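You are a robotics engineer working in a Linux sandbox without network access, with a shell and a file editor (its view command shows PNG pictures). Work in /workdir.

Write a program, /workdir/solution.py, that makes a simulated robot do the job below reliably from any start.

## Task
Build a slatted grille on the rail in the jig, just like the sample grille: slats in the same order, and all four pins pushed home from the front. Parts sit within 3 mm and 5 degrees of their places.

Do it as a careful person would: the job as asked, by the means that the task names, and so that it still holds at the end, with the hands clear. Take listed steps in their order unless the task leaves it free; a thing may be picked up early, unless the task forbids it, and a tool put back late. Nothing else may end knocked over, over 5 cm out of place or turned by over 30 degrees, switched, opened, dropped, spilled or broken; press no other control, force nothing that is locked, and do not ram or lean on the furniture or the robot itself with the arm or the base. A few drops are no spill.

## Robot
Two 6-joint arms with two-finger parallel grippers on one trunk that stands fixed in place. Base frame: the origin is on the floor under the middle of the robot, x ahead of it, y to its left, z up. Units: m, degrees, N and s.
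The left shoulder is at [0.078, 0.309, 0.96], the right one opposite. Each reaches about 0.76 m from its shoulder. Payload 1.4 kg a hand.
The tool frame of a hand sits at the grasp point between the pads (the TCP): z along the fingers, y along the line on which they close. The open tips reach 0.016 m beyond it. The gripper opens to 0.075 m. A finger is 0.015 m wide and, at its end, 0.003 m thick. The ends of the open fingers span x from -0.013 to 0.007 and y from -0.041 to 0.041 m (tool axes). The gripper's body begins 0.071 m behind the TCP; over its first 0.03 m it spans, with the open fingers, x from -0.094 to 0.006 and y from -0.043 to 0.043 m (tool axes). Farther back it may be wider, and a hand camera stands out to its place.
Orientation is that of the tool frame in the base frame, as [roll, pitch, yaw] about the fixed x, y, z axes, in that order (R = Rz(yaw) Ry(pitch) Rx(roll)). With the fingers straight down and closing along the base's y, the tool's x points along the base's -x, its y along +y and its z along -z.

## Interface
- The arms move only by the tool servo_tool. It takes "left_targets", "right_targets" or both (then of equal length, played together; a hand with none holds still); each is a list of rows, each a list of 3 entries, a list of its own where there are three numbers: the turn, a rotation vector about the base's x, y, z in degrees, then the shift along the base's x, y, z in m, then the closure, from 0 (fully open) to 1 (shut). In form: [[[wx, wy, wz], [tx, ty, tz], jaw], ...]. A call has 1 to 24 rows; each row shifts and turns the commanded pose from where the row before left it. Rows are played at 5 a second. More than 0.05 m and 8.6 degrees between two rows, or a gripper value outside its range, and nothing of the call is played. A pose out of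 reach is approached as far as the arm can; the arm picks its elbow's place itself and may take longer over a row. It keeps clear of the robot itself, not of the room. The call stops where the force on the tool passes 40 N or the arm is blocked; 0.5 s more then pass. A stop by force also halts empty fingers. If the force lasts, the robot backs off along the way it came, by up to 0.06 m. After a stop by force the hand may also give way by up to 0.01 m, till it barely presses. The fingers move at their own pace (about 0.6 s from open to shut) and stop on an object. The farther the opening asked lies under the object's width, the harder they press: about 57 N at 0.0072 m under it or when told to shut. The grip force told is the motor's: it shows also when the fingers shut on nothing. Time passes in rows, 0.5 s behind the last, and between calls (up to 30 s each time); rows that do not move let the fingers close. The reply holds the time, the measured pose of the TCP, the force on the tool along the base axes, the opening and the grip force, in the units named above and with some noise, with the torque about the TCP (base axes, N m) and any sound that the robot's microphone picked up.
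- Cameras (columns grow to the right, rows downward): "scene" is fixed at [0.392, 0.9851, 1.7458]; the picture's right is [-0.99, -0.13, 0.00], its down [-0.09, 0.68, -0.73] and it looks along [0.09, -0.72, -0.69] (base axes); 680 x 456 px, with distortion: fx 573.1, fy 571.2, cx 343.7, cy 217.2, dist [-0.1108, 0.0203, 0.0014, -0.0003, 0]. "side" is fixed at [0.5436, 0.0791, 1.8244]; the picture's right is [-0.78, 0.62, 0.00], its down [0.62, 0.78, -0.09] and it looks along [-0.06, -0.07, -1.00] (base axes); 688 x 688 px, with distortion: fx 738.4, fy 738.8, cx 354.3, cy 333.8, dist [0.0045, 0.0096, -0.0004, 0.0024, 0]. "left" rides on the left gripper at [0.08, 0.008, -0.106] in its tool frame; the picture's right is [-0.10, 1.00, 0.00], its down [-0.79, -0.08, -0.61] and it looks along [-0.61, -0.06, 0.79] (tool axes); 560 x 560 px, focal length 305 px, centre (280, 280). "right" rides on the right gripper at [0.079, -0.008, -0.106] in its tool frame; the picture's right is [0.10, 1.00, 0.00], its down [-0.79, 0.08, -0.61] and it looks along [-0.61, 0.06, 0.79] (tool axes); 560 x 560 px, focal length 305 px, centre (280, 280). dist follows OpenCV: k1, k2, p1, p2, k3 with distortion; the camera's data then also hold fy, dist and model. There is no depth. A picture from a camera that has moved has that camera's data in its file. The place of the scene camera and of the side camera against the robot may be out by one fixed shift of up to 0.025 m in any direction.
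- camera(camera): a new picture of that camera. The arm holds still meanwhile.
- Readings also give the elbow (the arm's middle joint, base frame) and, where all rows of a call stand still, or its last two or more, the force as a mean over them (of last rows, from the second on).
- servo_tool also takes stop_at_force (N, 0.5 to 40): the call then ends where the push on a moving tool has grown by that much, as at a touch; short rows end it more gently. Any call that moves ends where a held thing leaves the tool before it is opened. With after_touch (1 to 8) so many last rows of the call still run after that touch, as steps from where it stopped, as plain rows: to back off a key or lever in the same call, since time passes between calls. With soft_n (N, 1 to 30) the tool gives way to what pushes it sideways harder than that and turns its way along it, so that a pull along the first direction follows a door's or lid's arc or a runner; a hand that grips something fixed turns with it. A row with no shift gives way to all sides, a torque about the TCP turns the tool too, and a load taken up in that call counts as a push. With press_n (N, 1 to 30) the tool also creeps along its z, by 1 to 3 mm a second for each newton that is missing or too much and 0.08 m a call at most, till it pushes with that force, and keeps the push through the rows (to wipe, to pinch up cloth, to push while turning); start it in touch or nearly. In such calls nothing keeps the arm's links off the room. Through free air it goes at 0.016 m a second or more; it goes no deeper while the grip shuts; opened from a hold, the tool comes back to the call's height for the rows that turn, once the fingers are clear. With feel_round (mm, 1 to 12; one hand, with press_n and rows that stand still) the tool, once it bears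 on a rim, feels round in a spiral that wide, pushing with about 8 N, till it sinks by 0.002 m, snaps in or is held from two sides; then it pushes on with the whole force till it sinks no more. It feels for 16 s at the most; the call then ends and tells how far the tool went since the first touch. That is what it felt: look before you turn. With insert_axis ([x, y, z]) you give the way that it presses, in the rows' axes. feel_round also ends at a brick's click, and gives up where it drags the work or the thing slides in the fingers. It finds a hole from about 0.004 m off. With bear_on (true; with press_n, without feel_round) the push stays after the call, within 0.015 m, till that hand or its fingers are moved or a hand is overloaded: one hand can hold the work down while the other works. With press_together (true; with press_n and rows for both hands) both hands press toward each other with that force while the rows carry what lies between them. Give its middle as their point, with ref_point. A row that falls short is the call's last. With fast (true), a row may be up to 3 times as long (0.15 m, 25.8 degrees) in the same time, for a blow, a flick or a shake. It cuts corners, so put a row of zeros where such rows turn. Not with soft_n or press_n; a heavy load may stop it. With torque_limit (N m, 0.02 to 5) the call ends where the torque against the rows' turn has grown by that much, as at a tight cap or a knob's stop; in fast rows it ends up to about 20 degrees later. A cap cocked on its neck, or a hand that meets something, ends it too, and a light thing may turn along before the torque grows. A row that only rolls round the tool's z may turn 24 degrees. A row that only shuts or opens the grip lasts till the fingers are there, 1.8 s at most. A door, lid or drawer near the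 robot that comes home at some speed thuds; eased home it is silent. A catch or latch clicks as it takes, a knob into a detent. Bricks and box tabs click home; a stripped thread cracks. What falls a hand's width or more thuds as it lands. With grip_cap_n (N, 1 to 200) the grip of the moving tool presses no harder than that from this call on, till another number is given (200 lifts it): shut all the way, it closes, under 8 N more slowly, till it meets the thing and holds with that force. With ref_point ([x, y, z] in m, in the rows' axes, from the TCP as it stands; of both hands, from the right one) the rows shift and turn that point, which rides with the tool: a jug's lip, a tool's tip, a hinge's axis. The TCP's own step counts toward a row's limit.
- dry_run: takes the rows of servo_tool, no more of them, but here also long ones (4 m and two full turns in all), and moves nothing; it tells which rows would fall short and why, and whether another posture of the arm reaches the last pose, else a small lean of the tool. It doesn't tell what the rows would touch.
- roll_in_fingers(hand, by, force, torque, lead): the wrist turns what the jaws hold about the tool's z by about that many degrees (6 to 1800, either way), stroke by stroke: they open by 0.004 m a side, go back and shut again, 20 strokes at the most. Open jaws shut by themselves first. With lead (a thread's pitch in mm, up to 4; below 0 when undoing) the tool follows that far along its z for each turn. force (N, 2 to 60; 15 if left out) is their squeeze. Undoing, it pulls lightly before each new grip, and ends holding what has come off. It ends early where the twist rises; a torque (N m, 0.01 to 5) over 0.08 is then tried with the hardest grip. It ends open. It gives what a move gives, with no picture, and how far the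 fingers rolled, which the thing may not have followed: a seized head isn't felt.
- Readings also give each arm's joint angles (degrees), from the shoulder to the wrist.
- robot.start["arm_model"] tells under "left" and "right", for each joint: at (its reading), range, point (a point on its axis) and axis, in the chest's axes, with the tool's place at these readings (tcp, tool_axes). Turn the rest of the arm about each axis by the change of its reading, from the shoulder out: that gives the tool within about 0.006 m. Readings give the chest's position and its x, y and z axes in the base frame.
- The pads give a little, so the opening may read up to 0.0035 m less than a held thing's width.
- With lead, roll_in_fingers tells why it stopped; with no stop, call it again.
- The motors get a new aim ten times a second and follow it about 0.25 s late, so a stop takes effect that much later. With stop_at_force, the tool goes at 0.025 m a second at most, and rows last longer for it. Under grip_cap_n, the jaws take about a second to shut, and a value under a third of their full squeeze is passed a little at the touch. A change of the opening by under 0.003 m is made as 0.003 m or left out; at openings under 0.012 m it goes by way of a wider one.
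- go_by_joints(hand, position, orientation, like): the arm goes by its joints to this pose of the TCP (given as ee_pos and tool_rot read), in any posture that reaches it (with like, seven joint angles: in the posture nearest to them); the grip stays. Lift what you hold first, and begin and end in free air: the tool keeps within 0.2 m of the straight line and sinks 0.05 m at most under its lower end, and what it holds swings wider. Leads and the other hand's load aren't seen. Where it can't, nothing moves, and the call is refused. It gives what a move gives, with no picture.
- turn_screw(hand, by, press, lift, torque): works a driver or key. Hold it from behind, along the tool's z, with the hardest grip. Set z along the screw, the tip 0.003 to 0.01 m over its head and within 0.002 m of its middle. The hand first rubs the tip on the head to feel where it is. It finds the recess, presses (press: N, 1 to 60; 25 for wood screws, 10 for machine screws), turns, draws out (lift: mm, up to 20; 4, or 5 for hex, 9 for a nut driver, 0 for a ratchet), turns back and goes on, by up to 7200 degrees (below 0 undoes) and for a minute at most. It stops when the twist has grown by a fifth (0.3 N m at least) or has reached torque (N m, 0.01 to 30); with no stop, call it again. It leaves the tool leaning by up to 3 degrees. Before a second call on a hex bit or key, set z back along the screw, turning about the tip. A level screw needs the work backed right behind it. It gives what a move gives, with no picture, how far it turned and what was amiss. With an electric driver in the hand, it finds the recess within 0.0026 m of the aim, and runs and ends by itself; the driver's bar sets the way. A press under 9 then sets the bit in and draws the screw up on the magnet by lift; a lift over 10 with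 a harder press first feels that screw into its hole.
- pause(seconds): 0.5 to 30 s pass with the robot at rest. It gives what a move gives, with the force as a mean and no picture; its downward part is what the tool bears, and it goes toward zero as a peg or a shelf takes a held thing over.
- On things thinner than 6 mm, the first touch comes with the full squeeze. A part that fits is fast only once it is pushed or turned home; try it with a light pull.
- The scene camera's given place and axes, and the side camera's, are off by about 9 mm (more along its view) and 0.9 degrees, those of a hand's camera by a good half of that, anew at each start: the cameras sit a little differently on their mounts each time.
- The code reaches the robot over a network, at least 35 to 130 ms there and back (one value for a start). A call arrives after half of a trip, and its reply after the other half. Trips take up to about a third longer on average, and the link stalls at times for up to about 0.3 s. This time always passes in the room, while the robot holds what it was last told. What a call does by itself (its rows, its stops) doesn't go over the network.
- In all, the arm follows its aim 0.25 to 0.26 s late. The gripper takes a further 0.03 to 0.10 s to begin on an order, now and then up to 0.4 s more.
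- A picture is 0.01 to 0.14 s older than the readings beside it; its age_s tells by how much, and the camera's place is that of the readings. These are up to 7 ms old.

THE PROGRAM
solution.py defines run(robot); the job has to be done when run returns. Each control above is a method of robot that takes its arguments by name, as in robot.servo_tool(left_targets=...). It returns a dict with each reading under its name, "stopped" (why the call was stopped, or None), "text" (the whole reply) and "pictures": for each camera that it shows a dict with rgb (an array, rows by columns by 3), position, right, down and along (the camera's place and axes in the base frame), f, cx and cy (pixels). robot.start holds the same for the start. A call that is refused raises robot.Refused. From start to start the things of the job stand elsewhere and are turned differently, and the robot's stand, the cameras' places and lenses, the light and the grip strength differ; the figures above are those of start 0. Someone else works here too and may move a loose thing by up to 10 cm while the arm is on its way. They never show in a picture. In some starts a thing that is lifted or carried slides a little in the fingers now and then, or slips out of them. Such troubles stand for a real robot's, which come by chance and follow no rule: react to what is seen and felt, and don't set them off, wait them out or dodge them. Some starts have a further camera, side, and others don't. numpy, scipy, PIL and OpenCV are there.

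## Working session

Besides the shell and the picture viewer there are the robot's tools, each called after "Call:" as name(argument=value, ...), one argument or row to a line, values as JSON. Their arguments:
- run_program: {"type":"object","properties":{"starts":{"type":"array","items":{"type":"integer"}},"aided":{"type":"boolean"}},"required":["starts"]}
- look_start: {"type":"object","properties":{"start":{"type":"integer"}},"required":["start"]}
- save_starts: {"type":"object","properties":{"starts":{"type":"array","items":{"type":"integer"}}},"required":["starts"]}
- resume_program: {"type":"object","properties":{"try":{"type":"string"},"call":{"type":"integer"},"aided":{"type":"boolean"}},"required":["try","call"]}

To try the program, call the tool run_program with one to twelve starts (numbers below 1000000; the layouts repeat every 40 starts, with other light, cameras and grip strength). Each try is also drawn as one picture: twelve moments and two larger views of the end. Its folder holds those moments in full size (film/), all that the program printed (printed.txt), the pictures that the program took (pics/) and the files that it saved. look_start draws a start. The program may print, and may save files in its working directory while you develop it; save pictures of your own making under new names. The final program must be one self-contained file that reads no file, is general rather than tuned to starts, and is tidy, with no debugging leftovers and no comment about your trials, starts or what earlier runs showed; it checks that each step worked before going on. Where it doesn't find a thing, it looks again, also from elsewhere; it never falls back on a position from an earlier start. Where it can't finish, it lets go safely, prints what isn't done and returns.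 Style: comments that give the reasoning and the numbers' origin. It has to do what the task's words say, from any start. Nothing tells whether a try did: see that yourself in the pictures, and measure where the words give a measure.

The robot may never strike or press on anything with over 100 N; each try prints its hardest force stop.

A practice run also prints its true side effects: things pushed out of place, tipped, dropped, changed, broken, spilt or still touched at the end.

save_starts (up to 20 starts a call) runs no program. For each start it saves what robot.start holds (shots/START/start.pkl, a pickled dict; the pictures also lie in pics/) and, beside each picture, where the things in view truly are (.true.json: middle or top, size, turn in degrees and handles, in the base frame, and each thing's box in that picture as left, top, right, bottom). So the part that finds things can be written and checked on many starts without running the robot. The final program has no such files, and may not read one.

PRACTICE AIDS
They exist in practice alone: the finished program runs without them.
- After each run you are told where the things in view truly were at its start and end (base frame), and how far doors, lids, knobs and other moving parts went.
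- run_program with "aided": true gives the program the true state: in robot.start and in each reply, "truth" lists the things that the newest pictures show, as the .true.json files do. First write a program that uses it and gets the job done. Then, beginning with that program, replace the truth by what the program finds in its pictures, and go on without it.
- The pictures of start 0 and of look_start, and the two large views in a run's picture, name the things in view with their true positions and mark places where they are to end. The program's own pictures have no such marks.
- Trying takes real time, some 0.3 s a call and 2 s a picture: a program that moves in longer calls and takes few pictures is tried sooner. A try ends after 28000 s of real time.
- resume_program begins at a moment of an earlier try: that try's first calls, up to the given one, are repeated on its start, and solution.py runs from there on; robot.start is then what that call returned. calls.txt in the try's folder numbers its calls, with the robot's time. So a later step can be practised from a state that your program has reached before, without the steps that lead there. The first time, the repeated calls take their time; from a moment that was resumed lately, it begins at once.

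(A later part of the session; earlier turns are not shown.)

```bash
cd /workdir && cat src/80_grasp.py
```

```text
# ----------------------------------------------------------------------------
# Grasps
# ----------------------------------------------------------------------------

class Grasp:
    """A hold on a part, in the part's frame. The hand comes along the way, tilted about the line
    on which it closes, until its leading corner is at the depth past the part's origin."""

    def __init__(self, kind, way, closing, depth, along, tilt):
        turn = np.transpose([np.cross(closing, way), closing, way]) @ rot(Y * tilt * DEG)
        pad = turn @ (0, 0, 9 * MM)
        sideways = Y * along * MM - pad + way * (pad @ way)
        self.tool = pose(sideways + way * (depth - (TIP @ turn.T @ way).max()), turn)
        self.way, self.span = way, norm(girth(kind, self.tool))
        self.cost = (tilt / 40) ** 2 + abs(along) / 80


def girth(kind, tool):
    """The way from one pad to the other through a part, for a pose of the tool on it."""
    if kind is PIN:
        return unit(tool[:3, 1] * (1, 1, 0)) * (13 if tool[2, 3] > 0 else 6) * MM
    return 2 * kind.half * max((X, -X, Z, -Z), key=lambda face: tool[:3, 1] @ face)


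def bar_grasps(kind, ways, closings, alongs, tilts):
    """The tips go 4 mm past a slat's far face, and 18 mm onto anything deeper."""
    return [Grasp(kind, way, closing, min(abs(kind.half @ way) + 4 * MM, 18 * MM - abs(kind.half @ way)), *rest)
            for way, closing, *rest in itertools.product(ways, closings, alongs, tilts)]


@functools.cache
def fitting_grasps(kind):
    """Grasps from the grille's front, where the hand has room all the way down between the stiles."""
    if kind is PIN:
        return [Grasp(kind, -Z, Y, -1.5 * MM, 0, tilt) for tilt in range(-75, 76, 5)]
    alongs = range(-30, 31, 10) if kind is STILE else (-12, 0, 12)
    return bar_grasps(kind, [X], [Z, -Z], alongs, (-45, -30, -18, -9, 0, 9, 18, 30, 45))


@functools.cache
def passing_grasps(kind):
    """Grasps that leave a bar's middle or a pin's head free for the other hand."""
    if kind is PIN:
        return [Grasp(kind, Z, Y, -6 * MM, 0, tilt) for tilt in (0, 20, -20, 40, -40)]
    alongs, tilts = (-80, -62, -45, 45, 62, 80), range(-50, 51, 10)
    alongs = [along for along in alongs if abs(along) * MM < kind.half[1] - 0.015]
    return bar_grasps(kind, [X], [Z, -Z], alongs, tilts) + bar_grasps(kind, [Z, -Z], [X], alongs, tilts)


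@functools.cache
def meeting_places():
    """Poses of a part before the jig; about one in a hundred suits a given pair of grasps."""
    random, count = np.random.default_rng(0), 80000
    return poses(random.uniform((-0.26, -0.16, 0.05), (-0.06, 0.16, 0.3), (count, 3)),
                 Rotation.random(count, random).as_rotvec())


class Hands(Survey):
    """Picks parts up and passes them from hand to hand."""

    HOVER = 30 * MM   # from where a hand goes straight in, and to where it comes straight out
    SPARE = 16 * MM   # how much wider than a part the fingers open

    def strain(self, arm, q):
        """A cost for postures that reach across the robot or come near the joints' ends;
        infinite beyond the room kept there."""
        room = arm.room(q)
        cost = (2 * self.ROOM / np.maximum(room, self.ROOM)) ** 2 + (q[..., 0] / (60 * DEG)) ** 4
        return np.where(room > self.ROOM, cost, np.inf)

    @staticmethod
    def cramp(arm, space, postures):
        """A cost for an arm that comes near things behind its fingers; infinite under 7 mm."""
        gap = 30 * MM
        for q in postures:
            gap = space.clearance(arm.shapes(q, 0)[2:-1], gap)
            if gap < 7 * MM:
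                return np.inf
        return 30 * MM / gap - 1

    def fittings(self, part, stations, arms, grasps=None):
        """Ways to hold a part so that it can be led through the stations: (cost, arm, grasp,
        the stations turned to suit)."""
        grasps = grasps or fitting_grasps(part.kind)
        turned_stations = np.array(stations)[None] @ part.kind.same[:, None]
        found = []
        for arm in arms:
            space = self.space(arm, alone=True, without=[part])
            for grasp in grasps:
                postures = arm.solve(self.jig.place() @ turned_stations @ grasp.tool)
                costs = grasp.cost + self.strain(arm, postures).max(1)
                for i in cheapest(costs):
                    cost = costs[i] + self.cramp(arm, space, postures[i])
                    if cost < np.inf and all(arm.clearance(space, q, 2 * MM, grasp.span + 4 * MM) > MM
                                             for q in postures[i]):
                        found.append((cost, arm, grasp, turned_stations[i]))
                        break
        return sorted(found, key=lambda entry: entry[0])

    def picks(self, part, arm, grasps, skews=((0, 0, 0),), most=1):
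        """Ways to pick a part up: (cost, arm, grasp, the tool's pose on the part, the opening).
        A skewed hand (degrees about the part's axes) turns the part to its pads as it shuts."""
        T, space = part.place(), self.space(arm, alone=True, without=[part])
        below = part.parent if part.parent in self.racks + [self.block] else None
        floor = at(below.place(), below.shape.corners)[:, 2].max() if below else at(T, part.shape.corners)[:, 2].min()
        options = [(grasp, same, skew) for grasp in grasps for same in part.kind.same
                   if (T @ same)[2, :3] @ (grasp.tool[:3, 2] if part.kind is PIN else grasp.way) < -0.6
                   for skew in skews]
        if not options:
            return []
        holds = np.array([same @ grasp.tool for grasp, same, _ in options])
        turns = np.array([skew for _, _, skew in options]) * DEG
        pivots = holds[:, :3, 3] * Y
        tools = T @ poses(pivots, turns) @ poses(-pivots, np.zeros(3)) @ holds
        spans = np.array([grasp.span for grasp, _, _ in options])
        openings = np.minimum(spans + self.SPARE + 0.04 * np.linalg.norm(turns, axis=1), FULL_OPENING)
        lowest = carried(tools, TIP)[..., 2].min(1) - np.abs(tools[:, 2, 1]) * (openings / 2 + 2 * MM)
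        tools[:, 2, 3] += np.maximum(0, floor + (MM if below else 0) - lowest)
        postures = arm.solve(np.stack([tools, shifted(tools, Z * self.HOVER)], 1))
        costs = [grasp.cost for grasp, _, _ in options] + self.strain(arm, postures).max(1) \
            + 14 * np.linalg.norm(turns, axis=1)
        found = []
        for i in cheapest(costs)[:300]:
            cost = costs[i] + self.cramp(arm, space, postures[i]) if len(found) < most else np.inf
            if cost < np.inf and arm.clearance(space, postures[i, 1], 0.008, openings[i]) >= 0.008 \
                    and space.clearance(arm.shapes(postures[i, 0], openings[i])[:2], MM, bench=0) > -0.5 * MM:
                found.append((cost, arm, options[i][0], inv(T) @ tools[i], openings[i]))
        return found

    def meeting(self, part, giver, held, grasp, then):
        """Where the giver, holding the part with its tool at held, can offer it to the other
        hand's grasp: low over the clear bench before the jig, and near the posture that the taker
        goes to then. Gives a cost and the part's pose, or None."""
        taker, opening = self.other(giver), grasp.span + self.SPARE
        hands = Space(hand_shapes(held, norm(girth(part.kind, held)) + self.SPARE))
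        close = (5 if part.kind is PIN else 12) * MM
        if hands.clearance(hand_shapes(grasp.tool, opening), close, bench=-1) < close \
                or norm((held - grasp.tool)[:3, 3]) < 0.025:
            return None
        x, y, z = meeting_places()[:, :3, 3].T
        costs = 50 * np.maximum(0, -0.14 - x) + 12 * np.abs(y) + 15 * z
        places, postures = self.jig.place() @ meeting_places(), []
        for arm, tool, away, near in ((giver, held, held[:3, 2], giver.q), (taker, grasp.tool, grasp.way, then)):
            likely = arm.room(arm.angles(places @ tool)) > self.ROOM
            places, costs, postures = places[likely], costs[likely], [q[likely] for q in postures]
            postures.append(arm.solve(places[:, None] @ np.array([tool, shifted(tool, -away * self.HOVER)])))
            costs += self.strain(arm, postures[-1]).max(1) + stride(postures[-1][:, 0], near)
        space = self.space(giver, alone=True, without=[part])
        for i in cheapest(costs)[:150]:
            if space.clearance([(part.shape, places[i])], 0.02) >= 0.02 and all(
                    arm.clearance(space, q, 0.02, opening) >= 0.02
                    for arm, own in zip((giver, taker), postures) for q in own[i]):
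                mine, yours = ([arm.shapes(q, opening) for q in own[i]] for arm, own in zip((giver, taker), postures))
                if all(Space(a).clearance(b, gap) >= gap for a, b, gap in (
                        (mine[0], yours[1], 0.012), (mine[1], yours[0], 0.012), (mine[0][2:], yours[0][2:], 0.012),
                        (mine[0], yours[0][4:], 0.03), (mine[0][4:], yours[0], 0.03))):
                    return costs[i], places[i]
        return None

    def handings(self, part, giver, held, takes):
        """Ways to pass a part on into one of the takes, each a (cost, grasp, posture to go on to)."""
        for (cost, grasp, then), same in itertools.product(takes, part.kind.same):
            found = self.meeting(part, giver, inv(same) @ held, grasp, then)
            if found:
                yield cost + found[0], same, grasp, found[1]

    # --- acting

    def clasp(self, arm, part):
        """Shuts the hand on a part, which turns flat to the pads. Tells whether it is there."""
        self.grip(arm, 0)
        T = inv(arm.place()) @ part.place()
        through = girth(part.kind, inv(T))
        if abs(arm.width + MM - norm(through)) > 3.2 * MM:
            return False
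        nearest = at(T, at(inv(T), TIP.mean(0)) * (Z if part.kind is PIN else Y))
        turn = rotvec(Rotation.align_vectors([Y], [T[:3, :3] @ unit(through)])[0].as_matrix())
        T = shifted(turned(T, turn, nearest), -Y * nearest)
        arm.held = part.put(arm.place() @ T, doubt((1.5, 0.3, 1.5), (1.5, 1.5, 1), inv(T)), arm)
        return True

    def confirm(self, shots, part, slack):
        """How well the shots show the part, where it was believed to be or else within the slack."""
        def agreement():
            seen = np.array([shot.seen[part] for shot in shots])
            return seen @ [shot.agreement[part] for shot in shots] / (seen.sum() + 0.5)

        if agreement() < 0.75:
            T, scan = part.place(), Scan([self.freeze(shot, without=[part]) for shot in shots])
            twists = self.random.multivariate_normal(np.zeros(6), slack, 2000)
            tries = T @ poses(twists[:, :3], twists[:, 3:])
            starts = [T, *tries[np.argsort(-scan.outlined(part.shape, tries, 3 * MM))[:5]]]
            T, best, _ = max((polish(shots, part.kind, T, slack / 4) for T in starts), key=lambda fit: fit[1])
            log("  confirm", part.kind.name, round(agreement(), 2), round(best, 2), mmdeg(twist_between(part.place(), T)))  #DBG
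            if best > max(0.55, agreement() + 0.15):
                part.put(T, slack / 25, part.parent)
                for shot in shots:
                    self.learn(shot)
        return agreement()

    def check_hold(self, arm, *watchers):
        """Measures afresh how the part sits in the fingers, where it may have slid or turned."""
        part = arm.held
        pads = inv(part.state) @ pose(Z * 6 * MM)
        part.loosen(doubt((2, 0.2, 2), (0.5, 2, 0.5), pads))
        slack = doubt((6, 0.5, 6), (1, 8, 1), pads)
        if self.confirm([self.look(eye) for eye in (*watchers, arm)], part, slack) < 0.45:
            eye = self.view(at(part.place(), part.kind.rough.corners), 0.2, (-0.3, -arm.side, 0.7), 50, of=[part])
            if self.confirm([self.look(eye), self.look(arm)], part, 6 * slack) < 0.35:
                raise Trouble(f"the {part.kind.name} can't be made out in the fingers")

    def hover_over(self, part, arm, tool, opening):
        """Brings the hand over its pose on the part, and looks whether that still lies there."""
        arm.opening = opening
        self.make_way(arm, [arm.solve(part.place() @ tool)])
        self.travel(arm, arm.solve(shifted(part.place() @ tool, Z * self.HOVER)))
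        slack = doubt((2, 2, 0.2), (0.5, 0.5, 1), level(part.place()))
        part.loosen(slack)
        if self.confirm([self.look(arm)], part, 4 * slack) < 0.5:
            self.lose(part)

    def pick(self, part, arm, tool, opening):
        self.hover_over(part, arm, tool, opening)
        self.reach(arm, part.place() @ tool)
        caught = self.clasp(arm, part)
        if not caught:
            self.grip(arm, opening)
        self.glide(arm, shifted(arm.aim(), Z * self.HOVER), 5 * MM)
        if not caught:
            self.lose(part)
        self.check_hold(arm)

    def hand_over(self, part, grasp, place):
        giver = part.parent
        taker, opening = self.other(giver), grasp.span + self.SPARE
        before = shifted(grasp.tool, -grasp.way * self.HOVER)
        self.park(taker)
        self.travel(giver, giver.solve(place @ inv(part.state)))
        taker.opening = opening
        self.travel(taker, taker.solve(part.place() @ before))
        self.settle(taker, part.place() @ before)
        self.check_hold(giver, taker)
        self.reach(taker, part.place() @ grasp.tool)
        if not self.clasp(taker, part):
            self.grip(taker, opening)
            self.glide(taker, part.place() @ before)
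            raise Trouble(f"the {taker.name} hand missed the {part.kind.name}")
        self.let_go(giver, self.SPARE)
        self.check_hold(taker)

    def let_go(self, arm, spare, way=None):
        """Opens the fingers by the spare width and draws the hand back."""
        arm.held = None
        self.grip(arm, arm.width + spare)
        self.glide(arm, shifted(arm.aim(), -(arm.aim()[:3, 2] if way is None else way) * self.HOVER), 6 * MM)

    def fingertips(self, spot, way, count):
        """Many poses of a shut hand that points roughly along the way, with the leading corner of
        its tip at the spot. Gives them and their slants from the way."""
        tools = poses(spot, Rotation.random(count, self.random).as_rotvec())
        tools = tools[tools[:, :3, 2] @ way > 0.35]
        corner = np.clip(4 * tools[:, :3, 0] @ way, -1, 1)
        tools = tools @ poses(np.outer(corner, TIP[1] - TIP[0]) / 2 - TIP.mean(0), np.zeros(3))
        return tools, np.arccos(tools[:, :3, 2] @ way)

    @staticmethod
    def remoteness(arm, part, places):
        """How far off a bar's better end is for a grasp. Across the arm's way it needs a hand that
        points straight down, which reaches 0.11 m less far than one at 45 degrees."""
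        ends = (carried(places, np.outer((1, -1), Y) * (part.kind.half[1] - 0.02)) - arm.root[:3, 3]) * (1, 1, 0)
        across = np.abs(np.cross(unit(ends), places[:, None, :3, 1])[..., 2])
        return (np.linalg.norm(ends, axis=2) + 0.11 * across).min(1)

    def drags(self, part, arm):
        """Ways to put shut fingers beside a bar's end, or over its far edge, and to drag that end
        over the bench: (cost, arm, the tool's first and last pose, the bar's last pose)."""
        T, corners = part.place(), at(part.place(), part.shape.corners)
        tools, slant = self.fingertips(np.zeros(3), -Z, 400000)
        along, heading, length, raised, behind = self.random.uniform(
            (-1, -np.pi, 0.04, 0, 0.01), (1, np.pi, 0.12, 1, 0.03), (len(tools), 5)).T
        along = np.sign(along) * (part.kind.half[1] - 0.02) - 0.025 * along
        way, across = np.c_[np.cos(heading), np.sin(heading), 0 * heading], unit(np.cross(T[:3, 1], Z))
        ahead = np.outer(np.sign(way @ across), across)
        grab, half = at(T, np.outer(along, Y)), np.ptp(corners @ across) / 2
        tools[:, :3, 3] += (grab - ahead * (half + behind[:, None])) * (1, 1, 0) + Z * (corners[:, 2].min() + 5 * MM)
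        likely = (np.abs(way @ across) > 0.75) & (arm.room(arm.angles(tools)) > 0)
        tools, slant, along, length, raised, way, ahead, grab = (
            a[likely] for a in (tools, slant, along, length, raised, way, ahead, grab))
        fingers = carried(tools, np.vstack([shape.solids[0].probes for shape in FINGERS.values()]))
        over = np.einsum("hnj,hj->hn", fingers - grab[:, None], ahead) > -half
        lift = np.max(over * (corners[:, 2].max() - fingers[..., 2]), 1)
        tools[:, 2, 3] += lift
        # The hand gets steeper as it goes, and the bar turns about its centre of percussion.
        tips, pull = carried(tools, TIP).mean(1), way * length[:, None]
        lasts = poses(tips + pull, 0.5 * raised[:, None] * np.cross(tools[:, :3, 2], -Z)) \
            @ poses(-tips, np.zeros(3)) @ tools
        lever = np.outer(along + part.kind.half[1] ** 2 / 3 / along, T[:3, 1])
        places = poses(grab + pull, np.cross(unit(lever), unit(lever + pull))) @ poses(-grab, np.zeros(3)) @ T
        path = np.stack([tools, lasts, shifted(tools, Z * self.HOVER), shifted(lasts, Z * self.HOVER)], 1)
        postures = arm.solve(path)
        costs = self.remoteness(arm, part, places) / 0.015 + (lift / 0.01) ** 2 + slant + self.strain(arm, postures).max(1) / 2
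        space = self.space(arm, alone=True, without=[part])
        for i in cheapest(costs)[:4000]:
            if space.clearance([(part.shape, place) for place in between(T, places[i], (1, 0.6))], 0.015, 0) >= 0.015 \
                    and all(space.clearance(arm.shapes(q, 0)[:2], 0.008, 0) >= 0.008
                            and space.clearance(arm.shapes(q, 0)[2:-1], 0.01) >= 0.01
                            for q in (*postures[i], postures[i, :2].mean(0))):
                yield costs[i], arm, tools[i], lasts[i], places[i]

    def draw_near(self, part):
        """Swings a bar that can't be grasped as it lies. Dragged by an end, it slides round before
        it can tip over."""
        options = [] if part.parent or part.kind is PIN else [
            drag for arm in self.arms for drag in itertools.islice(self.drags(part, arm), 1)]
        if not options:
            raise Trouble(f"no way to pick up the {part.kind.name}")
        cost, arm, first, last, place = min(options, key=lambda option: option[0])
        log("DRAG", arm.name, first[:3, 2].round(2), first[:3, 3].round(3), last[:3, 3].round(3), place[:3, 3].round(3), place[:2, 1].round(2))  #DBG
        first, last, place = inv(part.place()) @ np.array([first, last, place])
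        self.hover_over(part, arm, first, 0)
        first, last, place = part.place() @ np.array([first, last, place])
        self.settle(arm, shifted(first, 3 * MM * Z))
        self.glide(arm, shifted(first, -3 * MM * Z), 2 * MM)
        self.glide(arm, shifted(last, -3 * MM * Z), 4 * MM)
        self.glide(arm, shifted(between(last, first, [0.06])[0], Z * self.HOVER))
        part.put(place, doubt(0, 0)).known = False
        self.find_again(part)

    def put_down(self, part):
        """Lays a held part on the clear bench before the jig."""
        arm, count = part.parent, 400
        spots = poses(self.random.uniform((-0.19, -0.1, 3 * MM), (-0.07, 0.1, 3 * MM), (count, 3)),
                      np.outer(self.random.uniform(-np.pi, np.pi, count), Z))
        rests = [pose(17 * MM * Z)] if part.kind is PIN else [
            rest @ side for rest in part.kind.rests for side in (UPRIGHT, UPSIDE_DOWN)]
        places = np.vstack([self.jig.place() @ spots @ rest for rest in rests])
        tools = places @ inv(part.state)
        postures = arm.solve(np.stack([tools, shifted(tools, Z * self.HOVER)], 1))
        space = self.space(arm, alone=True)
        for i in cheapest(self.strain(arm, postures).max(1) + 3 * tools[:, 2, 2]):
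            *shapes, _ = arm.shapes(postures[i, 0], arm.width + self.SPARE)
            if space.clearance(shapes[:2] + [(part.shape, places[i])], 0.02, bench=0) >= 0.02 \
                    and space.clearance(shapes[2:], 0.01) >= 0.01:
                self.travel(arm, postures[i, 1])
                self.glide(arm, tools[i], 4 * MM)
                self.let_go(arm, self.SPARE, -Z)
                part.put(places[i], doubt(0, 0)).known = False  # it may topple as the fingers open
                return
        raise Trouble(f"no room to put down the {part.kind.name}")

    def best_pick(self, part, fittings):
        """A pick in a fitting grasp, or else in one from which the part can be passed on, or None."""
        options = [(cost + pick[0], *pick[1:]) for cost, arm, grasp, _ in fittings
                   for pick in self.picks(part, arm, [grasp])]
        if part.kind is PIN and not options:
            options = [pick for arm in self.arms for pick in self.picks(part, arm, fitting_grasps(PIN))]
        if options or part.kind is PIN:
            return min(options, key=lambda pick: pick[0], default=None)
        # A rack's slot lets a slat rock, but not turn.
        skews = [(0, y, z) for y in range(-20, 21, 10) for z in range(-30, 31, 15)] if part.parent is None \
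            else [(0, y, 0) for y in range(-14, 15, 7)]
        picks = [pick for arm in self.arms for pick in self.picks(part, arm, passing_grasps(part.kind), skews, 12)]
        return next((pick for pick in sorted(picks, key=lambda pick: pick[0])
                     if any(self.handings(part, pick[1], pick[2].tool, self.takes(fittings, pick[1])[:8]))), None)

    def take_up(self, part, fittings):
        for _ in range(4):
            best = self.best_pick(part, fittings)
            if best:
                cost, arm, _, tool, opening = best
                log("PICK", part.kind.name, arm.name, round(cost, 1), mmdeg(twist_between(np.eye(4), tool)), (arm.solve(part.place() @ tool) / DEG).round())  #DBG
                return self.pick(part, arm, tool, opening)
            self.draw_near(part)
        raise Trouble(f"the {part.kind.name} stays out of reach")

    def well_held(self, part, stations, limit):
        """Tells whether the hand, as it holds the part now, can lead it through the stations at a cost
        under the limit."""
        usual, same = min(itertools.product(fitting_grasps(part.kind), part.kind.same),
                          key=lambda pair: apart(inv(part.state @ pair[1]), pair[0].tool))
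        actual = copy.copy(usual)
        actual.tool = inv(part.state @ same)
        if actual.tool[:3, 1] @ usual.tool[:3, 1] > 0.9 and norm((actual.tool - usual.tool)[:3, 3]) < 0.015:
            for cost, _, _, turned_stations in self.fittings(part, stations, [part.parent], [actual]):
                if cost < limit:
                    part.rename(same @ inv(turned_stations[0]) @ stations[0])
                    return True
        return False

    def fetch(self, part, stations):
        """Gets the part into a hand that can lead it through the stations."""
        fittings = self.fittings(part, stations, self.arms)
        limit = min((cost for cost, *_ in fittings), default=0) + 2.5  # beyond, passing it on is better
        fittings = [fitting for fitting in fittings if fitting[0] < limit]
        if part.parent not in self.arms:
            self.take_up(part, fittings)
        for _ in range(4):
            if self.well_held(part, stations, limit + 1):
                return
            self.pass_on(part, self.takes(fittings, part.parent))
        raise Trouble(f"no good hold on the {part.kind.name}")

    def takes(self, fittings, giver):
        return [(cost, grasp, arm.solve(self.jig.place() @ stations[0] @ grasp.tool))
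                for cost, arm, grasp, stations in fittings if arm is not giver]

    def pass_on(self, part, takes):
        """Hands the part over into one of the takes, or else into a grasp to hand it back from."""
        giver = part.parent
        others = [(grasp.cost, grasp, Arm.EASY) for grasp in passing_grasps(part.kind) if grasp.cost < 1.2]
        for choice in (takes, others):
            options = list(itertools.islice(self.handings(part, giver, inv(part.state), choice), 8))
            if options:
                cost, same, grasp, place = min(options, key=lambda option: option[0])
                part.rename(same)
                log("PASS", round(cost, 1), place[:3, 3].round(2), place[:3, 1].round(1), grasp.tool[:3, 2].round(1), round(grasp.tool[1, 3] / MM), (giver.solve(place @ inv(part.state)) / DEG).round(), (self.other(giver).solve(place @ grasp.tool) / DEG).round())  #DBG
                return self.hand_over(part, grasp, place)
        raise Trouble(f"no way to pass the {part.kind.name} to the other hand")


def cheapest(costs):
    """The numbers of the finite costs, from the least up."""
    return np.argsort(costs)[:np.isfinite(costs).sum()]
```

```bash
cd /workdir && cat src/85_build.py
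```

```text
# ----------------------------------------------------------------------------
# Building the grille. Places are poses on the jig, and spots are points there in mm.
# ----------------------------------------------------------------------------

STILE_TOP = RAIL_TOP + 2 * SHOULDER
GROOVE_Y = 82  # the grooves' bottoms, flush with the tenons' inner faces


def moved(T, mm):
    return shifted(T, np.multiply(mm, MM))


def give(spot, way):
    """How far the loose frame yields at a spot: its tenons have 0.7 mm of play over their length."""
    return max(0, spot[2] - RAIL_TOP) * 0.7 / TENON * way[0]


def stile_place(side):
    return moved(spin(X, 90 * side), (0, side * STILE_Y, RAIL_TOP + SHOULDER))


def slat_place(kind, left, right, beyond=-1):
    """A slat with its ends' lower corners at two heights, its left end that far beyond its groove."""
    T = moved(spin(X, np.arcsin((left - right) * MM / (2 * kind.half[1])) / DEG), Z * (left + right) / 2)
    T = T @ pose(Z * kind.half[2])
    return moved(T, Y * (GROOVE_Y + beyond - at(T, kind.shape.corners)[:, 1].max() / MM))


def rail_place(left=STILE_TOP, right=STILE_TOP):
    """The top rail with the mouths of its mortises at two heights."""
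    T = moved(spin(X, np.arcsin((left - right) / (2 * JOINT_Y)) / DEG), Z * (left + right) / 2)
    return T @ pose(Z * RAIL.half[2])


def pin_place(side, height):
    return moved(spin(Y, -90), (-9, side * JOINT_Y, height))


class Builder(Hands):
    # A peck, row by row: the tip's depth in a hole (mm), and the share of the force behind it.
    PECK = np.array([-2, -5, -7, -7, -7, -6, -4.5, -3, -2, -1, 0, 1, 2, 2, 2, 2, 2, 2])
    PRESS = np.r_[np.zeros(12), 0.25, 0.5, 0.75, 1, 1, 1]

    def spot(self, mm):
        return at(self.jig.place(), np.multiply(mm, MM))

    def tool_for(self, part, place):
        return self.jig.place() @ np.array(place) @ inv(part.state)

    def miss(self, part, place, spots):
        """How far (mm) those bits of the part that should be at the spots are from there."""
        T = inv(self.jig.place()) @ part.place() @ inv(place)
        return at(T, np.multiply(spots, MM)) / MM - spots

    def stand(self, rock=0.0):
        """What is built rocks on its feet (degrees) while it is touched, and else stands straight."""
        built = [part for part in self.parts if part.built]
        if built:
            for part in built:
                part.put(self.jig.place() @ part.home, doubt(0.7, 0.3), self.jig)
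            sway = np.ravel([adjoint(inv(part.home) @ pose(Z * RAIL_TOP * MM))[:, 4] for part in built]) * rock * DEG
            self.belief.loosen(np.ravel([part.index for part in built]), np.outer(sway, sway))

    def bring(self, part, stations, watched):
        """Fetches the part and carries it to the first station. The other hand's camera goes to
        watch some spots from its side, and both cameras measure where the part is."""
        self.stand()
        for _ in range(3):
            self.fetch(part, stations)
            arm, other, hold = part.parent, self.other(part.parent), part.state
            postures = arm.solve(self.tool_for(part, stations))
            self.make_way(arm, postures)
            self.travel(arm, postures[0])
            self.view(self.spot(watched), 0.16, (-0.4, other.side, 0.7), 30, [other], [part], postures)
            self.check_hold(arm, other)
            if apart(hold, part.state) < 8 * MM:
                return
        raise Trouble(f"the {part.kind.name} keeps sliding in the fingers")

    def lead(self, part, place, step=4, shake=0.3):
        self.glide(part.parent, self.tool_for(part, place), step * MM, shake)

    def bear(self, part, places, spot, force, shares, shake=0.35):
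        """Leads the part through places, or holds it at one, while it pushes at the spot with
        shares of the force."""
        arm = part.parent
        tools = np.broadcast_to(self.tool_for(part, places), (len(shares), 4, 4))
        self.slide(arm, tools, shake, np.outer(shares, arm.leaning(self.spot(spot), force)))

    def check_touch(self, part):
        self.stand(rock=1)
        self.check_hold(part.parent, self.other(part.parent))
        self.stand()

    def seek(self, part, touch, spot, force, axes, pivot=None):
        """Works a tip of the part into its hole. At the place touch, the tip is in the hole's
        mouth, at the spot. The arm is good to 2 mm or so and a hole takes the tip from 1 mm off,
        so the tip pecks about along two axes till it sinks. A pivot is an end that is in already."""
        way, axes, offset = unit(force), np.array(axes), np.zeros(3)

        def displaced(mm):
            if pivot is None:
                return moved(touch, mm)
            turn = np.cross(np.subtract(spot, pivot), mm) / norm(np.subtract(spot, pivot)) ** 2
            return moved(turned(touch, turn, np.multiply(pivot, MM)), Y * mm)

        # Pushed from the front, the frame first gives way. The arm is stiff in that direction,
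        # so there it can simply go on.
        depths = self.PECK - give(spot, way) * ramp(self.PECK, 0, -7) + 4 * way[0] * self.PRESS
        if pivot is None:
            self.settle(part.parent, self.tool_for(part, displaced(depths.min() * way)))
        for peck in range(24):
            # A sunflower's pattern: the golden angle, and equal areas out to 2 mm.
            aim = 0.6 * np.sqrt(peck % 12) * np.array([np.cos(2.4 * peck), np.sin(2.4 * peck)]) @ axes
            first = 0 if peck else 4
            self.bear(part, [displaced(aim + offset + way * mm) for mm in depths[first:]], spot, force,
                      self.PRESS[first:])
            miss = self.miss(part, touch, spot)
            log("  PECK", peck, aim.round(1), offset.round(1), miss.round(1))  #DBG
            if miss @ way > 5 or peck % 4 == 3:
                self.bear(part, displaced(way * min(miss @ way - 1, 8)), spot, way, [0.6, 0.3, 0.3], 0)
                self.check_touch(part)
                miss = self.miss(part, touch, spot)
                log("  SEEN", miss.round(1))  #DBG
                if miss @ way > 2.5 and norm(np.cross(miss, way)) < 6:
                    return
            else:
                offset = np.clip(offset + 0.5 * axes @ (aim - miss) @ axes, -4, 4)
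        raise Trouble(f"the {part.kind.name} didn't go in")

    def sink(self, part, place, spots, force, enough):
        """Leads a part that has found its way in on to a place, and works it there if it sticks."""
        way = unit(force)
        for effort in (1, 2, 4):
            self.lead(part, place, 7)
            self.bear(part, place, np.mean(spots, 0), effort * force, [0.4, 0.8, 1, 1, 1, 1, 0.5, 0, 0], 0.2 + 0.15 * effort)
            log("  SINK", effort, self.miss(part, place, spots).round(1).tolist())  #DBG
            if np.min(self.miss(part, place, spots) @ way) > -enough:
                return
            self.check_touch(part)
        raise Trouble(f"the {part.kind.name} sticks")

    def leave(self, part, home, spare, spots, way):
        """Lets go of a part, draws the hand out to the front, and sees the part home."""
        self.let_go(part.parent, spare * MM, X)
        part.home = home
        self.see_home(part, spots, way, always=part.kind is PIN)

    def proud(self, part, spots, way):
        """Measures how far (mm) the spots of a part in the grille still have to go along the way."""
        slack = doubt(0.7 + 1.8 * np.abs(way), 3 if part.kind is PIN else 1, level(part.home))
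        for toward in (None, (-1, 0.8, 0.5), (-1, -0.8, 0.5)):
            eyes = [self.view(self.spot(spots), 0.16, toward, 25, of=[part])] if toward else self.arms
            self.stand()
            part.put(self.jig.place() @ moved(part.home, -way), slack, self.jig)
            agreement = self.confirm([self.look(eye) for eye in eyes], part, 6 * slack)
            miss = self.miss(part, part.home, spots)
            log("  PROUD", part.kind.name, round(agreement, 2), miss.round(1).tolist())  #DBG
            if agreement > 0.5 and np.abs(np.cross(miss, way)).max() < 4:
                return -miss @ way
        self.lose(part)

    def see_home(self, part, spots, way, always=False):
        """Pushes a part until it is seen to be home: lightly for the last millimetres, since the
        joints are loose, and harder only while it is beyond the 3 mm that the task allows."""
        for force, enough in ((3, -np.inf if always else 1.8), (5, 2), (10, 2.8), (20, 3), (None, 3)):
            proud = self.proud(part, spots, way)
            part.built = True
            if proud.max() < enough:
                log("SET", part.kind.name)  #DBG
                return
            if force:
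                self.push(part, spots[proud.argmax()], force * way, max(0, proud.max()))
        raise Stuck(f"the {part.kind.name} won't go home")

    def push(self, part, spot, force, proud):
        """Pushes with shut fingertips on a part in the grille, which stands proud (mm) of the spot."""
        way = unit(force)
        tools, slant = self.fingertips(self.spot(spot - way * (proud + 6)), way, 20000)
        options = []
        for arm in self.arms:
            space = self.space(arm, alone=True)
            postures = arm.solve(np.stack([tools, shifted(tools, -way * self.HOVER / 2)], 1))
            costs = (slant / (20 * DEG)) ** 2 + self.strain(arm, postures).max(1) + 4 * stride(postures[:, 1], arm.q)
            options += itertools.islice(
                ((costs[i], arm, tools[i]) for i in cheapest(costs)
                 if arm.clearance(space, postures[i, 0], 2 * MM, 0) >= 2 * MM
                 and all(space.clearance(arm.shapes(q, 0)[2:-1], 0.015) >= 0.015 for q in postures[i])), 1)
        if not options:
            raise Trouble(f"no way to push the {part.kind.name}")
        cost, arm, tool = min(options, key=lambda option: option[0])
        log("PUSH", arm.name, round(cost, 1), tool[:3, 2].round(2), (arm.solve(tool) / DEG).round())  #DBG
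        before, home = shifted(tool, -way * self.HOVER / 2), moved(tool, way * (proud + 7 + give(spot, way)))
        arm.opening = 0
        self.make_way(arm, [arm.solve(tool)])
        self.travel(arm, arm.solve(before))
        self.look(arm)
        self.settle(arm, tool)
        self.glide(arm, home, 2 * MM, 0.3)
        self.slide(arm, [home] * 9, 0, np.outer([0.3, 0.6, 1, 1, 1, 1, 0.5, 0, 0], arm.leaning(self.spot(spot), force)))
        log("  PUSHED", ((arm.place() - home)[:3, 3] / MM).round(1))  #DBG
        self.glide(arm, tool, 2 * MM)  # slowly, so that the frame doesn't fall forward
        self.glide(arm, before)

    # --- the parts

    def set_stile(self, part, side):
        home, mouth = stile_place(side), np.array([0, side * JOINT_Y, RAIL_TOP])
        touch = moved(home, Z * TENON)
        self.bring(part, [moved(touch, (0, -side * 18, 14)), touch, home], mouth + np.outer((0, 60, 120, 180), Z))
        self.seek(part, touch, mouth, -2.5 * Z, (X, Y))
        self.sink(part, home, [mouth], -4 * Z, 4)
        self.leave(part, home, 16, mouth + [Z * (2 * SHOULDER + TENON)], -Z)

    def set_slat(self, part, stack):
        """A slat is only 2 mm shorter than the gap between the tenons, so it goes in aslant:
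        first its left end, along that tenon's face, and then its right."""
        place = functools.partial(slat_place, part.kind)
        top, low = STILE_TOP, max(STILE_TOP - 35, stack + 4)
        edge = np.array([(0, y, stack + 2 * part.kind.half[2] / MM) for y in (55, -55)])
        self.bring(part, [place(top + 40, top + 71, -4), place(low, top + 25), place(stack + 10, stack + 10)],
                   [(0, y, top + z) for y in (-78, 78) for z in (0, 25)])
        self.lead(part, place(top + 12, top + 43, -4), 6)
        self.seek(part, place(top, top + 31, 2), (0, 78, top), -2 * Z, (X, 0 * Y))
        self.lead(part, place(low, top + 25, 2))
        self.lead(part, place(low, top + 9, 2))
        self.seek(part, place(low, top, 0), (0, -79, top), -2 * Z, (X, Y), (0, 78, low))
        self.lead(part, place(low, low))
        # The lower finger is 3 mm thick; the slat drops by that when it is let go.
        self.sink(part, place(stack + 2, stack + 2), edge, -Z, 5)
        self.leave(part, place(stack, stack), 5, edge, -Z)

    def set_rail(self, part):
        tips = STILE_TOP + TENON
        left, right = (np.array([0, side * JOINT_Y, tips]) for side in (1, -1))
        back = np.array([(0, y, STILE_TOP + 2 * RAIL.half[2] / MM) for y in (80, -80)])
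        self.bring(part, [rail_place(tips + 20, tips + 30), rail_place(STILE_TOP + 8, STILE_TOP + 8)],
                   [mouth + Z * mm for mouth in (left, right) for mm in (-15, 35)])
        self.seek(part, rail_place(tips, tips + 12), left, -2.5 * Z, (X, Y))
        self.seek(part, rail_place(tips - 8, tips), right, -2.5 * Z, (X, Y), left - 8 * Z)
        self.sink(part, rail_place(STILE_TOP + 3, STILE_TOP + 3), back, -2 * Z, 6)
        self.leave(part, rail_place(), 5, back, -Z)

    def set_pin(self, part, side, height):
        """The fingers that hold a pin's head meet the rail before that does, so it is let go short
        of home and pushed the rest of the way."""
        home, mouth = pin_place(side, height), np.array([-9, side * JOINT_Y, height])
        self.bring(part, [moved(home, -40 * X), moved(home, -6 * X)], mouth - np.outer((0, 25, 45), X))
        self.seek(part, moved(home, (give(mouth, X) - 17) * X), mouth, 1.5 * X, (Y, Z))
        self.sink(part, moved(home, (give(mouth, X) - 3) * X), [mouth], 2 * X, 5)
        self.lead(part, moved(home, -3 * X), 2, 0)
        self.leave(part, home, 8, mouth - [9 * X], X)


# ----------------------------------------------------------------------------
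# The job
# ----------------------------------------------------------------------------

class Job(Builder):
    TRIES = 6

    def persist(self, step, *details):
        """Does a step, and after a trouble does it again."""
        for attempt in range(self.TRIES):
            try:
                if attempt:
                    self.back_out(attempt % 2 == 0)
                return step(*details)
            except (Trouble, self.robot.Refused) as trouble:
                log("TROUBLE", trouble, ">".join(f.name for f in traceback.extract_tb(trouble.__traceback__)[-4:]))  #DBG
                checkpoint(self, "trouble")  #DBG
                if isinstance(trouble, Stuck) or attempt == self.TRIES - 1:
                    raise Trouble(trouble) from None

    def back_out(self, afresh):
        """Draws the hands straight away from the grille. Afresh, they put down what they hold."""
        grille = Space([(body.shape, body.place()) for body in self.bodies() if body.built or body is self.jig])
        for arm in self.arms:
            part = arm.held
            shapes = [(part.shape, part.place())] if part else arm.shapes(arm.q, arm.width)[:2]
            way = Z if part and part.kind is not PIN else -X
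            far = next((far for far in np.arange(0, 0.25, 0.01) if grille.clearance(
                [(shape, shifted(T, way * far)) for shape, T in shapes], 0.012, bench=0) >= 0.012), 0)
            if far:
                self.glide(arm, shifted(arm.aim(), way * far), 5 * MM, 0.3)
            if part and afresh:
                self.put_down(part)

    def add(self, kind, count, step, *details):
        """Builds in a part of a kind, so that the grille has that count of parts."""
        if sum(part.built for part in self.parts) < count:
            for part in self.missing(kind):
                self.find_again(part)
            stock = [part for part in self.parts if part.kind is kind and not part.built]
            # What is held comes first, then what lies about, then what is nearest the robot.
            step(min(stock, key=lambda part: (part.parent not in self.arms, part.parent in self.fixtures,
                                              part.place()[0, 3])), *details)
            checkpoint(self, "part")  #DBG

    def check_pin(self, pin):
        """Pushing one pin may have worked another one out."""
        head = at(pin.home, [9 * MM * Z]) / MM
        self.view(self.spot(head), 0.14, (-0.5, -np.sign(head[0, 1]), 0.5), 30, of=[pin])
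        self.see_home(pin, head, X)

    def build(self):
        self.persist(self.find_fixtures)
        order = self.persist(self.read_sample)
        self.order = order  #DBG
        self.persist(self.find_parts)
        checkpoint(self, "survey")  #DBG
        self.assemble(order)

    def assemble(self, order):
        stacks = RAIL_TOP + np.cumsum([0] + [SLAT_WIDTH[material] for material in order])
        steps = [(STILE, self.set_stile, side) for side in (1, -1)]
        steps += [(SLATS[material], self.set_slat, stack) for material, stack in zip(order, stacks)]
        steps += [(RAIL, self.set_rail)]
        # The upper pins go first, since they rock the frame.
        steps += [(PIN, self.set_pin, side, height)
                  for height in (STILE_TOP + HOLE_DEPTH, RAIL_TOP - HOLE_DEPTH) for side in (1, -1)]
        for count, (kind, *step) in enumerate(steps, 1):
            self.persist(self.add, kind, count, *step)
        for part in sorted(self.parts, key=lambda part: -part.home[2, 3]):
            if part.kind is PIN:
                self.persist(self.check_pin, part)

    def clear_away(self):
        self.back_out(afresh=True)
        for arm in self.arms:
            self.travel(arm, arm.parked)


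def run(robot):
    job = Job(robot)
    try:
        job.build()
        print("The grille is built.")
    except Trouble as trouble:
        undone = [part.kind.name for part in job.parts if not part.built]
        print(f"Not finished: {trouble}. Not built in: {', '.join(undone) or 'nothing else'}.")
    try:
        job.persist(job.clear_away)
    except Trouble as trouble:
        print(f"The hands are not clear: {trouble}.")
```

```bash
cd /workdir && cat src/55_find.py && cat dev/dbg.py && cat build.py
```

```text
# ----------------------------------------------------------------------------
# Finding a thing whose place is unknown, by the colours on both sides of its outline
# ----------------------------------------------------------------------------

def carried(T, points):
    """at() for many poses."""
    return np.einsum("hij,nj->hni", T[:, :3, :3], points, optimize=True) + T[:, None, :3, 3]


class Scan:
    """Scores poses of a kind of thing in frozen shots. Pixels that show the robot, or a known
    thing of the colour that is looked for, tell nothing."""

    COARSE = 4  # px to a cell of the map of known things

    def __init__(self, shots):
        self.shots, self.taken = shots, []
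        for shot in shots:
            columns, rows = (np.arange(self.COARSE / 2, n, self.COARSE) for n in shot.size)
            cells = np.stack(np.meshgrid(columns, rows), -1)
            self.taken.append(cast(shot, shot.scenery, cells.reshape(-1, 2))[1].reshape(cells.shape[:2]))

    def colours(self, number, T, points, material):
        """How well the points suit their material in a shot, and whether they are in view."""
        shot, taken = self.shots[number], self.taken[number]
        pixels = shot.project(carried(inv(shot.place()) @ T, points))
        u, v = np.moveaxis(np.clip(pixels, 0, shot.size - 1).astype(int) // self.COARSE, -1, 0)
        known = taken[v, u]
        return shot.suit(material, pixels), shot.holds(pixels) & (known != ROBOT) & (known != material)

    def filled(self, shape, T):
        """A quick test: has the thing's core the right colour wherever it is in view?"""
        core = [(solid.corners.mean(0) * 0.6 + corner * 0.4, solid.material)
                for solid in shape.solids for corner in solid.corners[::len(solid.corners) // 4 + 1]]
        points, material = map(np.array, zip(*core))
        suits, valid = np.swapaxes([self.colours(n, T, points, material) for n in range(len(self.shots))], 0, 1)
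        return np.sum(suits * valid, (0, 2)) / (np.sum(valid, (0, 2)) + 0.5)

    def shown(self, shape, T):
        """The share of the thing's edges that is in view in the best of the shots."""
        return max(self.colours(n, T[None], shape.points, ROBOT)[1].mean() for n in range(len(self.shots)))

    def shade(self, kind, T):
        """Beech and walnut have one hue, but walnut is darker than the fixtures' pine. Gives the
        log of that ratio, in the shot where the thing glints least."""
        corners = kind.shape.solids[0].corners
        core = at(T, corners.mean(0) + np.outer(np.linspace(-0.6, 0.6, 9), Y * corners[:, 1].max()))
        shades = [colour_at(shot, core)[0] - np.log(np.percentile(shot.soft[shot.suits[PINE] > 0.8, 0], 60))
                  for shot in self.shots if np.sum(shot.suits[PINE] > 0.8) > 200]
        return min((shade for shade in shades if not np.isnan(shade)), default=-0.4)

    def outlined(self, shape, T, gap):
        """The share of the outline with the thing's colour inside it and another outside."""
        plain = np.flatnonzero(shape.lines[shape.line_of, 14] < 0)
        i = plain[np.linspace(0, len(plain) - 1, 70).astype(int)]
        lines, points = shape.lines[shape.line_of[i]], shape.points[i]
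        material, outward = lines[:, 13].astype(int), unit(lines[:, 6:9] + lines[:, 9:12])
        inward = min(gap, 0.7 * np.ptp(shape.corners, axis=0).min())
        hits = count = 0
        for number, shot in enumerate(self.shots):
            eye = np.einsum("hji,hj->hi", T[:, :3, :3], shot.place()[:3, 3] - T[:, :3, 3])
            front1, front2 = (eye @ n.T > np.sum(points * n, 1) for n in (lines[:, 6:9], lines[:, 9:12]))
            inside, valid = self.colours(number, T, points - inward * outward, material)
            outside, beyond = self.colours(number, T, points + gap * outward, material)
            use = (front1 != front2) & valid
            hits += np.sum(use * inside * (1 - np.where(beyond, outside, 0.3)), 1)
            count += np.sum(use + 0.15 * (front1 != front2), 1) / 1.15
        return hits / np.maximum(count, 1)

    def on_bench(self, kind, area, most):
        """The likeliest poses of a thing at rest in an area ((x, y) low and high), best first."""
        shape = kind.rough
        size = np.sort(np.ptp(shape.corners, axis=0))
        step = np.clip(size[1] / 3, 4 * MM, 12 * MM)
        turn = min(2.5 * step / size[2], 0.5)
        spots = np.mgrid[area[0][0]:area[1][0]:step, area[0][1]:area[1][1]:step].reshape(2, -1).T
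        spots = poses(np.c_[spots, np.full(len(spots), BENCH)], np.zeros(3))
        found = []
        for rest in kind.rests:
            first = shape.solids[0]
            middle = at(rest, first.corners.mean(0))[None] * Z
            suit = [np.prod(self.colours(n, spots, middle, first.material), 0) for n in range(len(self.shots))]
            likely = spots[np.argsort(-np.sum(suit, 0)[:, 0])[:min(np.sum(np.max(suit, 0) > 0.3), 2000)]]
            T = (likely[:, None] @ poses(np.zeros(3), np.outer(np.arange(0, 2 * np.pi, turn), Z)) @ rest)
            T = T.reshape(-1, 4, 4)
            T = T[np.argsort(-self.filled(shape, T))[:12000]]
            score = self.outlined(shape, T, step)
            for _ in range(most):
                if score.max(initial=0) > 0.2:
                    best = T[score.argmax()]
                    score[np.linalg.norm(T[:, :3, 3] - best[:3, 3], axis=1) < size[2] / 5] = 0
                    found.append(self.climb(shape, best, step, turn))
        return sorted(found, key=lambda entry: -entry[0])[:most]

    def by_screws(self, kind, most):
        """Like on_bench(), for a fixture: it is turned about each blue spot that may be its screw."""
        shot, eye = self.shots[0], self.shots[0].place()[:3, 3]
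        blue = np.log(shot.rgb[..., 2] + 4) - np.log(shot.rgb[..., 0] + 4)
        spot = (cv2.GaussianBlur(blue, (0, 0), 1.5) - cv2.GaussianBlur(blue, (0, 0), 4)) \
            * cv2.GaussianBlur(shot.suits[PINE], (0, 0), 5) * (0.3 + shot.suits[BLUE])
        v, u = np.nonzero((spot == cv2.dilate(spot, np.ones((9, 9)))) & (spot > 0.01))
        rays = shot.rays(np.c_[u, v][np.argsort(-spot[v, u])[:16]]) @ shot.place()[:3, :3].T
        turns, found = np.outer(np.arange(0, 360, 2) * DEG, Z), []
        for ray in rays[rays[:, 2] < -0.1]:
            T = np.vstack([poses(eye + ray * (BENCH + screw[2] - eye[2]) / ray[2], turns) @ pose(-screw)
                           for screw in kind.shape.screws if screw[0] < 0])
            score = self.outlined(kind.rough, T, 8 * MM)
            found.append((score.max(), T[score.argmax()]))
        return sorted(found, key=lambda entry: -entry[0])[:most]

    def climb(self, shape, T, step, turn):
        moves = np.array(list(itertools.product((0, -1, 1), repeat=3)))
        for scale in (0.5, 0.5, 0.5, 0.25, 0.25, 0.12):
            tries = poses(T[:3, 3] + moves * (1, 1, 0) * step * scale, moves * Z * turn * scale) \
                @ pose(rotation=T[:3, :3])
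            score = (self.outlined(shape, tries, step) + self.outlined(shape, tries, step / 2.5)) / 2
            T = tries[score.argmax()]
        return score.max(), T


def colour_at(shot, points):
    """The median log colour over the last axis of the points, of those that aren't hidden;
    NaN where all are."""
    seen = at(inv(shot.place()), points).reshape(-1, 3)
    pixels = shot.project(seen)
    clear = shot.holds(pixels) & (cast(shot, shot.scenery, pixels)[0] > seen[:, 2] - 4 * MM)
    u, v = np.clip(np.rint(pixels), 0, shot.size - 1).astype(int).T
    colours = np.ma.array(np.log(shot.rgb[v, u] + 4), mask=np.repeat(~clear, 3)).reshape(np.shape(points))
    return np.ma.median(colours, -2).filled(np.nan)


def read_slats(shot, T):
    """The sample's slats from the bottom up, and the least contrast that this order rests on
    (0 or less: no order fits). Against the stiles beside them, white slats are bluer and walnut
    ones darker; the order is the one that puts those slats where that is most so."""
    heights = np.arange(2 * SHOULDER - 1) + RAIL_TOP + 0.5
    slats, stiles = (colour_at(shot, at(T, [[np.array([x, y, z]) * MM for y in across] for z in heights]))
                     for x, across in ((-3, range(-55, 56, 10)), (-9, (-91, -83, 83, 91))))
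    change = slats - stiles
    if np.isnan(change).any():
        return None, 0
    signs = {WHITE: change[:, 2] - change[:, 0], WALNUT: -change[:, 1], BEECH: 0 * heights}
    totals = {material: np.r_[0, np.cumsum(sign)] for material, sign in signs.items()}

    def bands(order):
        tops = np.cumsum([SLAT_WIDTH[material] for material in order])
        return zip(order, np.r_[0, tops], tops)

    orders = ([WHITE if i in white else WALNUT if i in dark else BEECH for i in range(11)]
              for white in itertools.combinations(range(11), SLAT_COUNT[WHITE])
              for dark in itertools.combinations(set(range(11)) - set(white), SLAT_COUNT[WALNUT]))
    order = max(orders, key=lambda order: sum(totals[m][b] - totals[m][a] for m, a, b in bands(order)))
    contrasts = []
    for material in (WHITE, WALNUT):
        means = np.array([signs[material][a + 3:b - 3].mean() for _, a, b in bands(order)])
        contrasts.append(means[np.equal(order, material)].min() - means[np.not_equal(order, material)].max())
    return order, min(contrasts)


# ---- development helpers
import pickle, time, os, traceback
np.set_printoptions(precision=4, suppress=True, linewidth=200)
_LOG = [None]; CALLS = [0]; _T0 = time.time()
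def log(*a):
    if _LOG[0] is None: _LOG[0] = open('out.txt', 'w')
    print(f'[{CALLS[0]}]', *a, file=_LOG[0], flush=True)
def mmdeg(t): return np.r_[t[:3] / MM, t[3:] / DEG].round(1)
def log_move(r, arm, n):
    T = arm.read_pose(r)
    log(' mv', arm.name[0], n, f"t={r['time_s']:.0f}", 'err', ((T - arm.command)[:3, 3] / MM).round(1), 'J', ((arm.q - arm.angles(arm.command)) / DEG * 100).round().astype(int),
        'F', r[arm.name + '_wrist_force'], 'w', round(arm.width / MM, 1), r[arm.name + '_grasp_force'], r['stopped'] or '', [l[:150] for l in r['text'].splitlines() if not l.startswith(('time_s', 'left_', 'right_', 'chest')) and 'joints allow' not in l] or '')
def draw(shot, name):
    E, off, _, tr = shot.debug; sc = 2
    im = cv2.resize(np.ascontiguousarray(np.asarray(shot.raw, np.uint8)[:, :, ::-1]), None, fx=sc, fy=sc, interpolation=cv2.INTER_CUBIC)
    for u, t in zip(E.pixel + off[:, None] * E.across, tr):
        cv2.circle(im, tuple(int(k) for k in np.clip(((u + .5) * sc - .5) * 16, -1e6, 1e6).round()), 14, (0, 255, 0) if t > .4 else (255, 0, 255), -1, cv2.LINE_AA, 4)
    cv2.imwrite(name, im[::-1, ::-1], [cv2.IMWRITE_JPEG_QUALITY, 80])
def log_shot(c, shot, fit):
    nm = lambda t: ''.join(w[:2] for w in t.kind.name.split()) if hasattr(t, 'kind') else 'F'
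    new = shot.place(); ch = fit.change; fit.undo(); old = shot.place(); fit.apply(ch); F = pose([0, 0, .15])
    log(' pic', shot.arm.name[0], 'cam', mmdeg(twist_between(old @ F, new @ F)), ' '.join(f'{nm(t)}:{shot.agreement[t]:.2f}' for t in shot.seen if shot.seen[t] > 3))
    draw(shot, f'o{CALLS[0]:04d}.jpg')
class Counted:
    def __init__(s, robot): s.robot = robot; s.start = robot.start; s.Refused = robot.Refused; s.rec = []
    def __getattr__(s, name):
        def call(**k):
            CALLS[0] += 1; r = getattr(s.robot, name)(**k)
            s.rec.append((CALLS[0], name, k, {a: ({n: {x: y for x, y in p.items() if x != 'rgb'} for n, p in b.items()} if a == 'pictures' else b) for a, b in r.items()}))
            if r.get('truth'): s.truth = r['truth']
            return r
        return call
def checkpoint(c, tag):
    "what resume() needs; the parents are kept as numbers"
    M = c.belief.members; num = lambda m: None if m is None else M.index(m)
    st = [{k: (num(v) if k in ('parent', 'held') else v) for k, v in vars(m).items() if k not in ('belief', 'kind', 'shape')} for m in M]
    extra = {k: v for k, v in vars(c).items() if k in ('order', 'done')}
    pickle.dump((st, c.belief.cov, extra), open(f'cp{CALLS[0]}.pkl', 'wb')); log('CHECKPOINT', tag)
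def resume(cls, robot, run, n):
    robot.start = pickle.load(open(f'/workdir/runs/{run}/rec.pkl', 'rb'))[0]; c = cls(robot)
    st, c.belief.cov, extra = pickle.load(open(f'/workdir/runs/{run}/cp{n}.pkl', 'rb')); M = c.belief.members
    for m, d in zip(M, st): vars(m).update({k: (None if v is None else M[v]) if k in ('parent', 'held') else v for k, v in d.items()})
    for a in c.arms: a.opening = float(a.opening)
    vars(c).update(extra); CALLS[0] = n
    for r in c.racks: r.shape = BARE_RACK
    c.fence_in(); return c
def dev(main):
    def run(robot):
        robot = Counted(robot)
        try: main(robot)
        except Exception: log(traceback.format_exc()); print(traceback.format_exc()[-120:])
        log('real', round(time.time() - _T0), 'cpu', round(time.process_time()), 'MB', __import__('resource').getrusage(0).ru_maxrss // 1000, 'began', time.strftime('%H:%M', time.gmtime(_T0)))
        pickle.dump((robot.start, robot.rec), open('rec.pkl', 'wb'))
    return run
def check(c, truth):
    "compare with the true places (after removing the common shift)"
    D = []
    for t in truth:
        k = [b for b in c.bodies() if b.kind.name.split()[-1] == t['name'].split()[-1] and ('slat' not in t['name'] or b.kind.name == t['name'])]
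        D.append(min([b.place()[:3, 3] - t['centre'] for b in k] or [np.ones(3)], key=norm))
    D = np.array(D)[:, :2]; m = np.median(D, 0)
    return (m / MM).round(1), [(t['name'], (d / MM).round()) for t, d in zip(truth, D - m) if norm(d) > 6 * MM]
def pins(c): return [(t['centre'], t.get('tilt')) for t in getattr(c.robot, '__dict__', {}).get('truth', []) if 'pin' in t['name'] or 'top' in t['name']]
#!/usr/bin/env python3
# build.py            -> development build (logs, overlays)
# build.py final      -> tidy build
# build.py exp/x.py   -> development build with an experiment's run()
import glob,sys
src=''.join(open(f).read() for f in sorted(glob.glob('/workdir/src/*.py')))
arg=sys.argv[1] if len(sys.argv)>1 else None
if arg=='final': src=''.join(l for l in src.splitlines(True) if '#DBG' not in l)
else: src+=open('/workdir/dev/dbg.py').read()+(open(arg).read() if arg else '')+'\nrun = dev(run)\n'
open('/workdir/solution.py','w').write(src); compile(src,'solution.py','exec')
```

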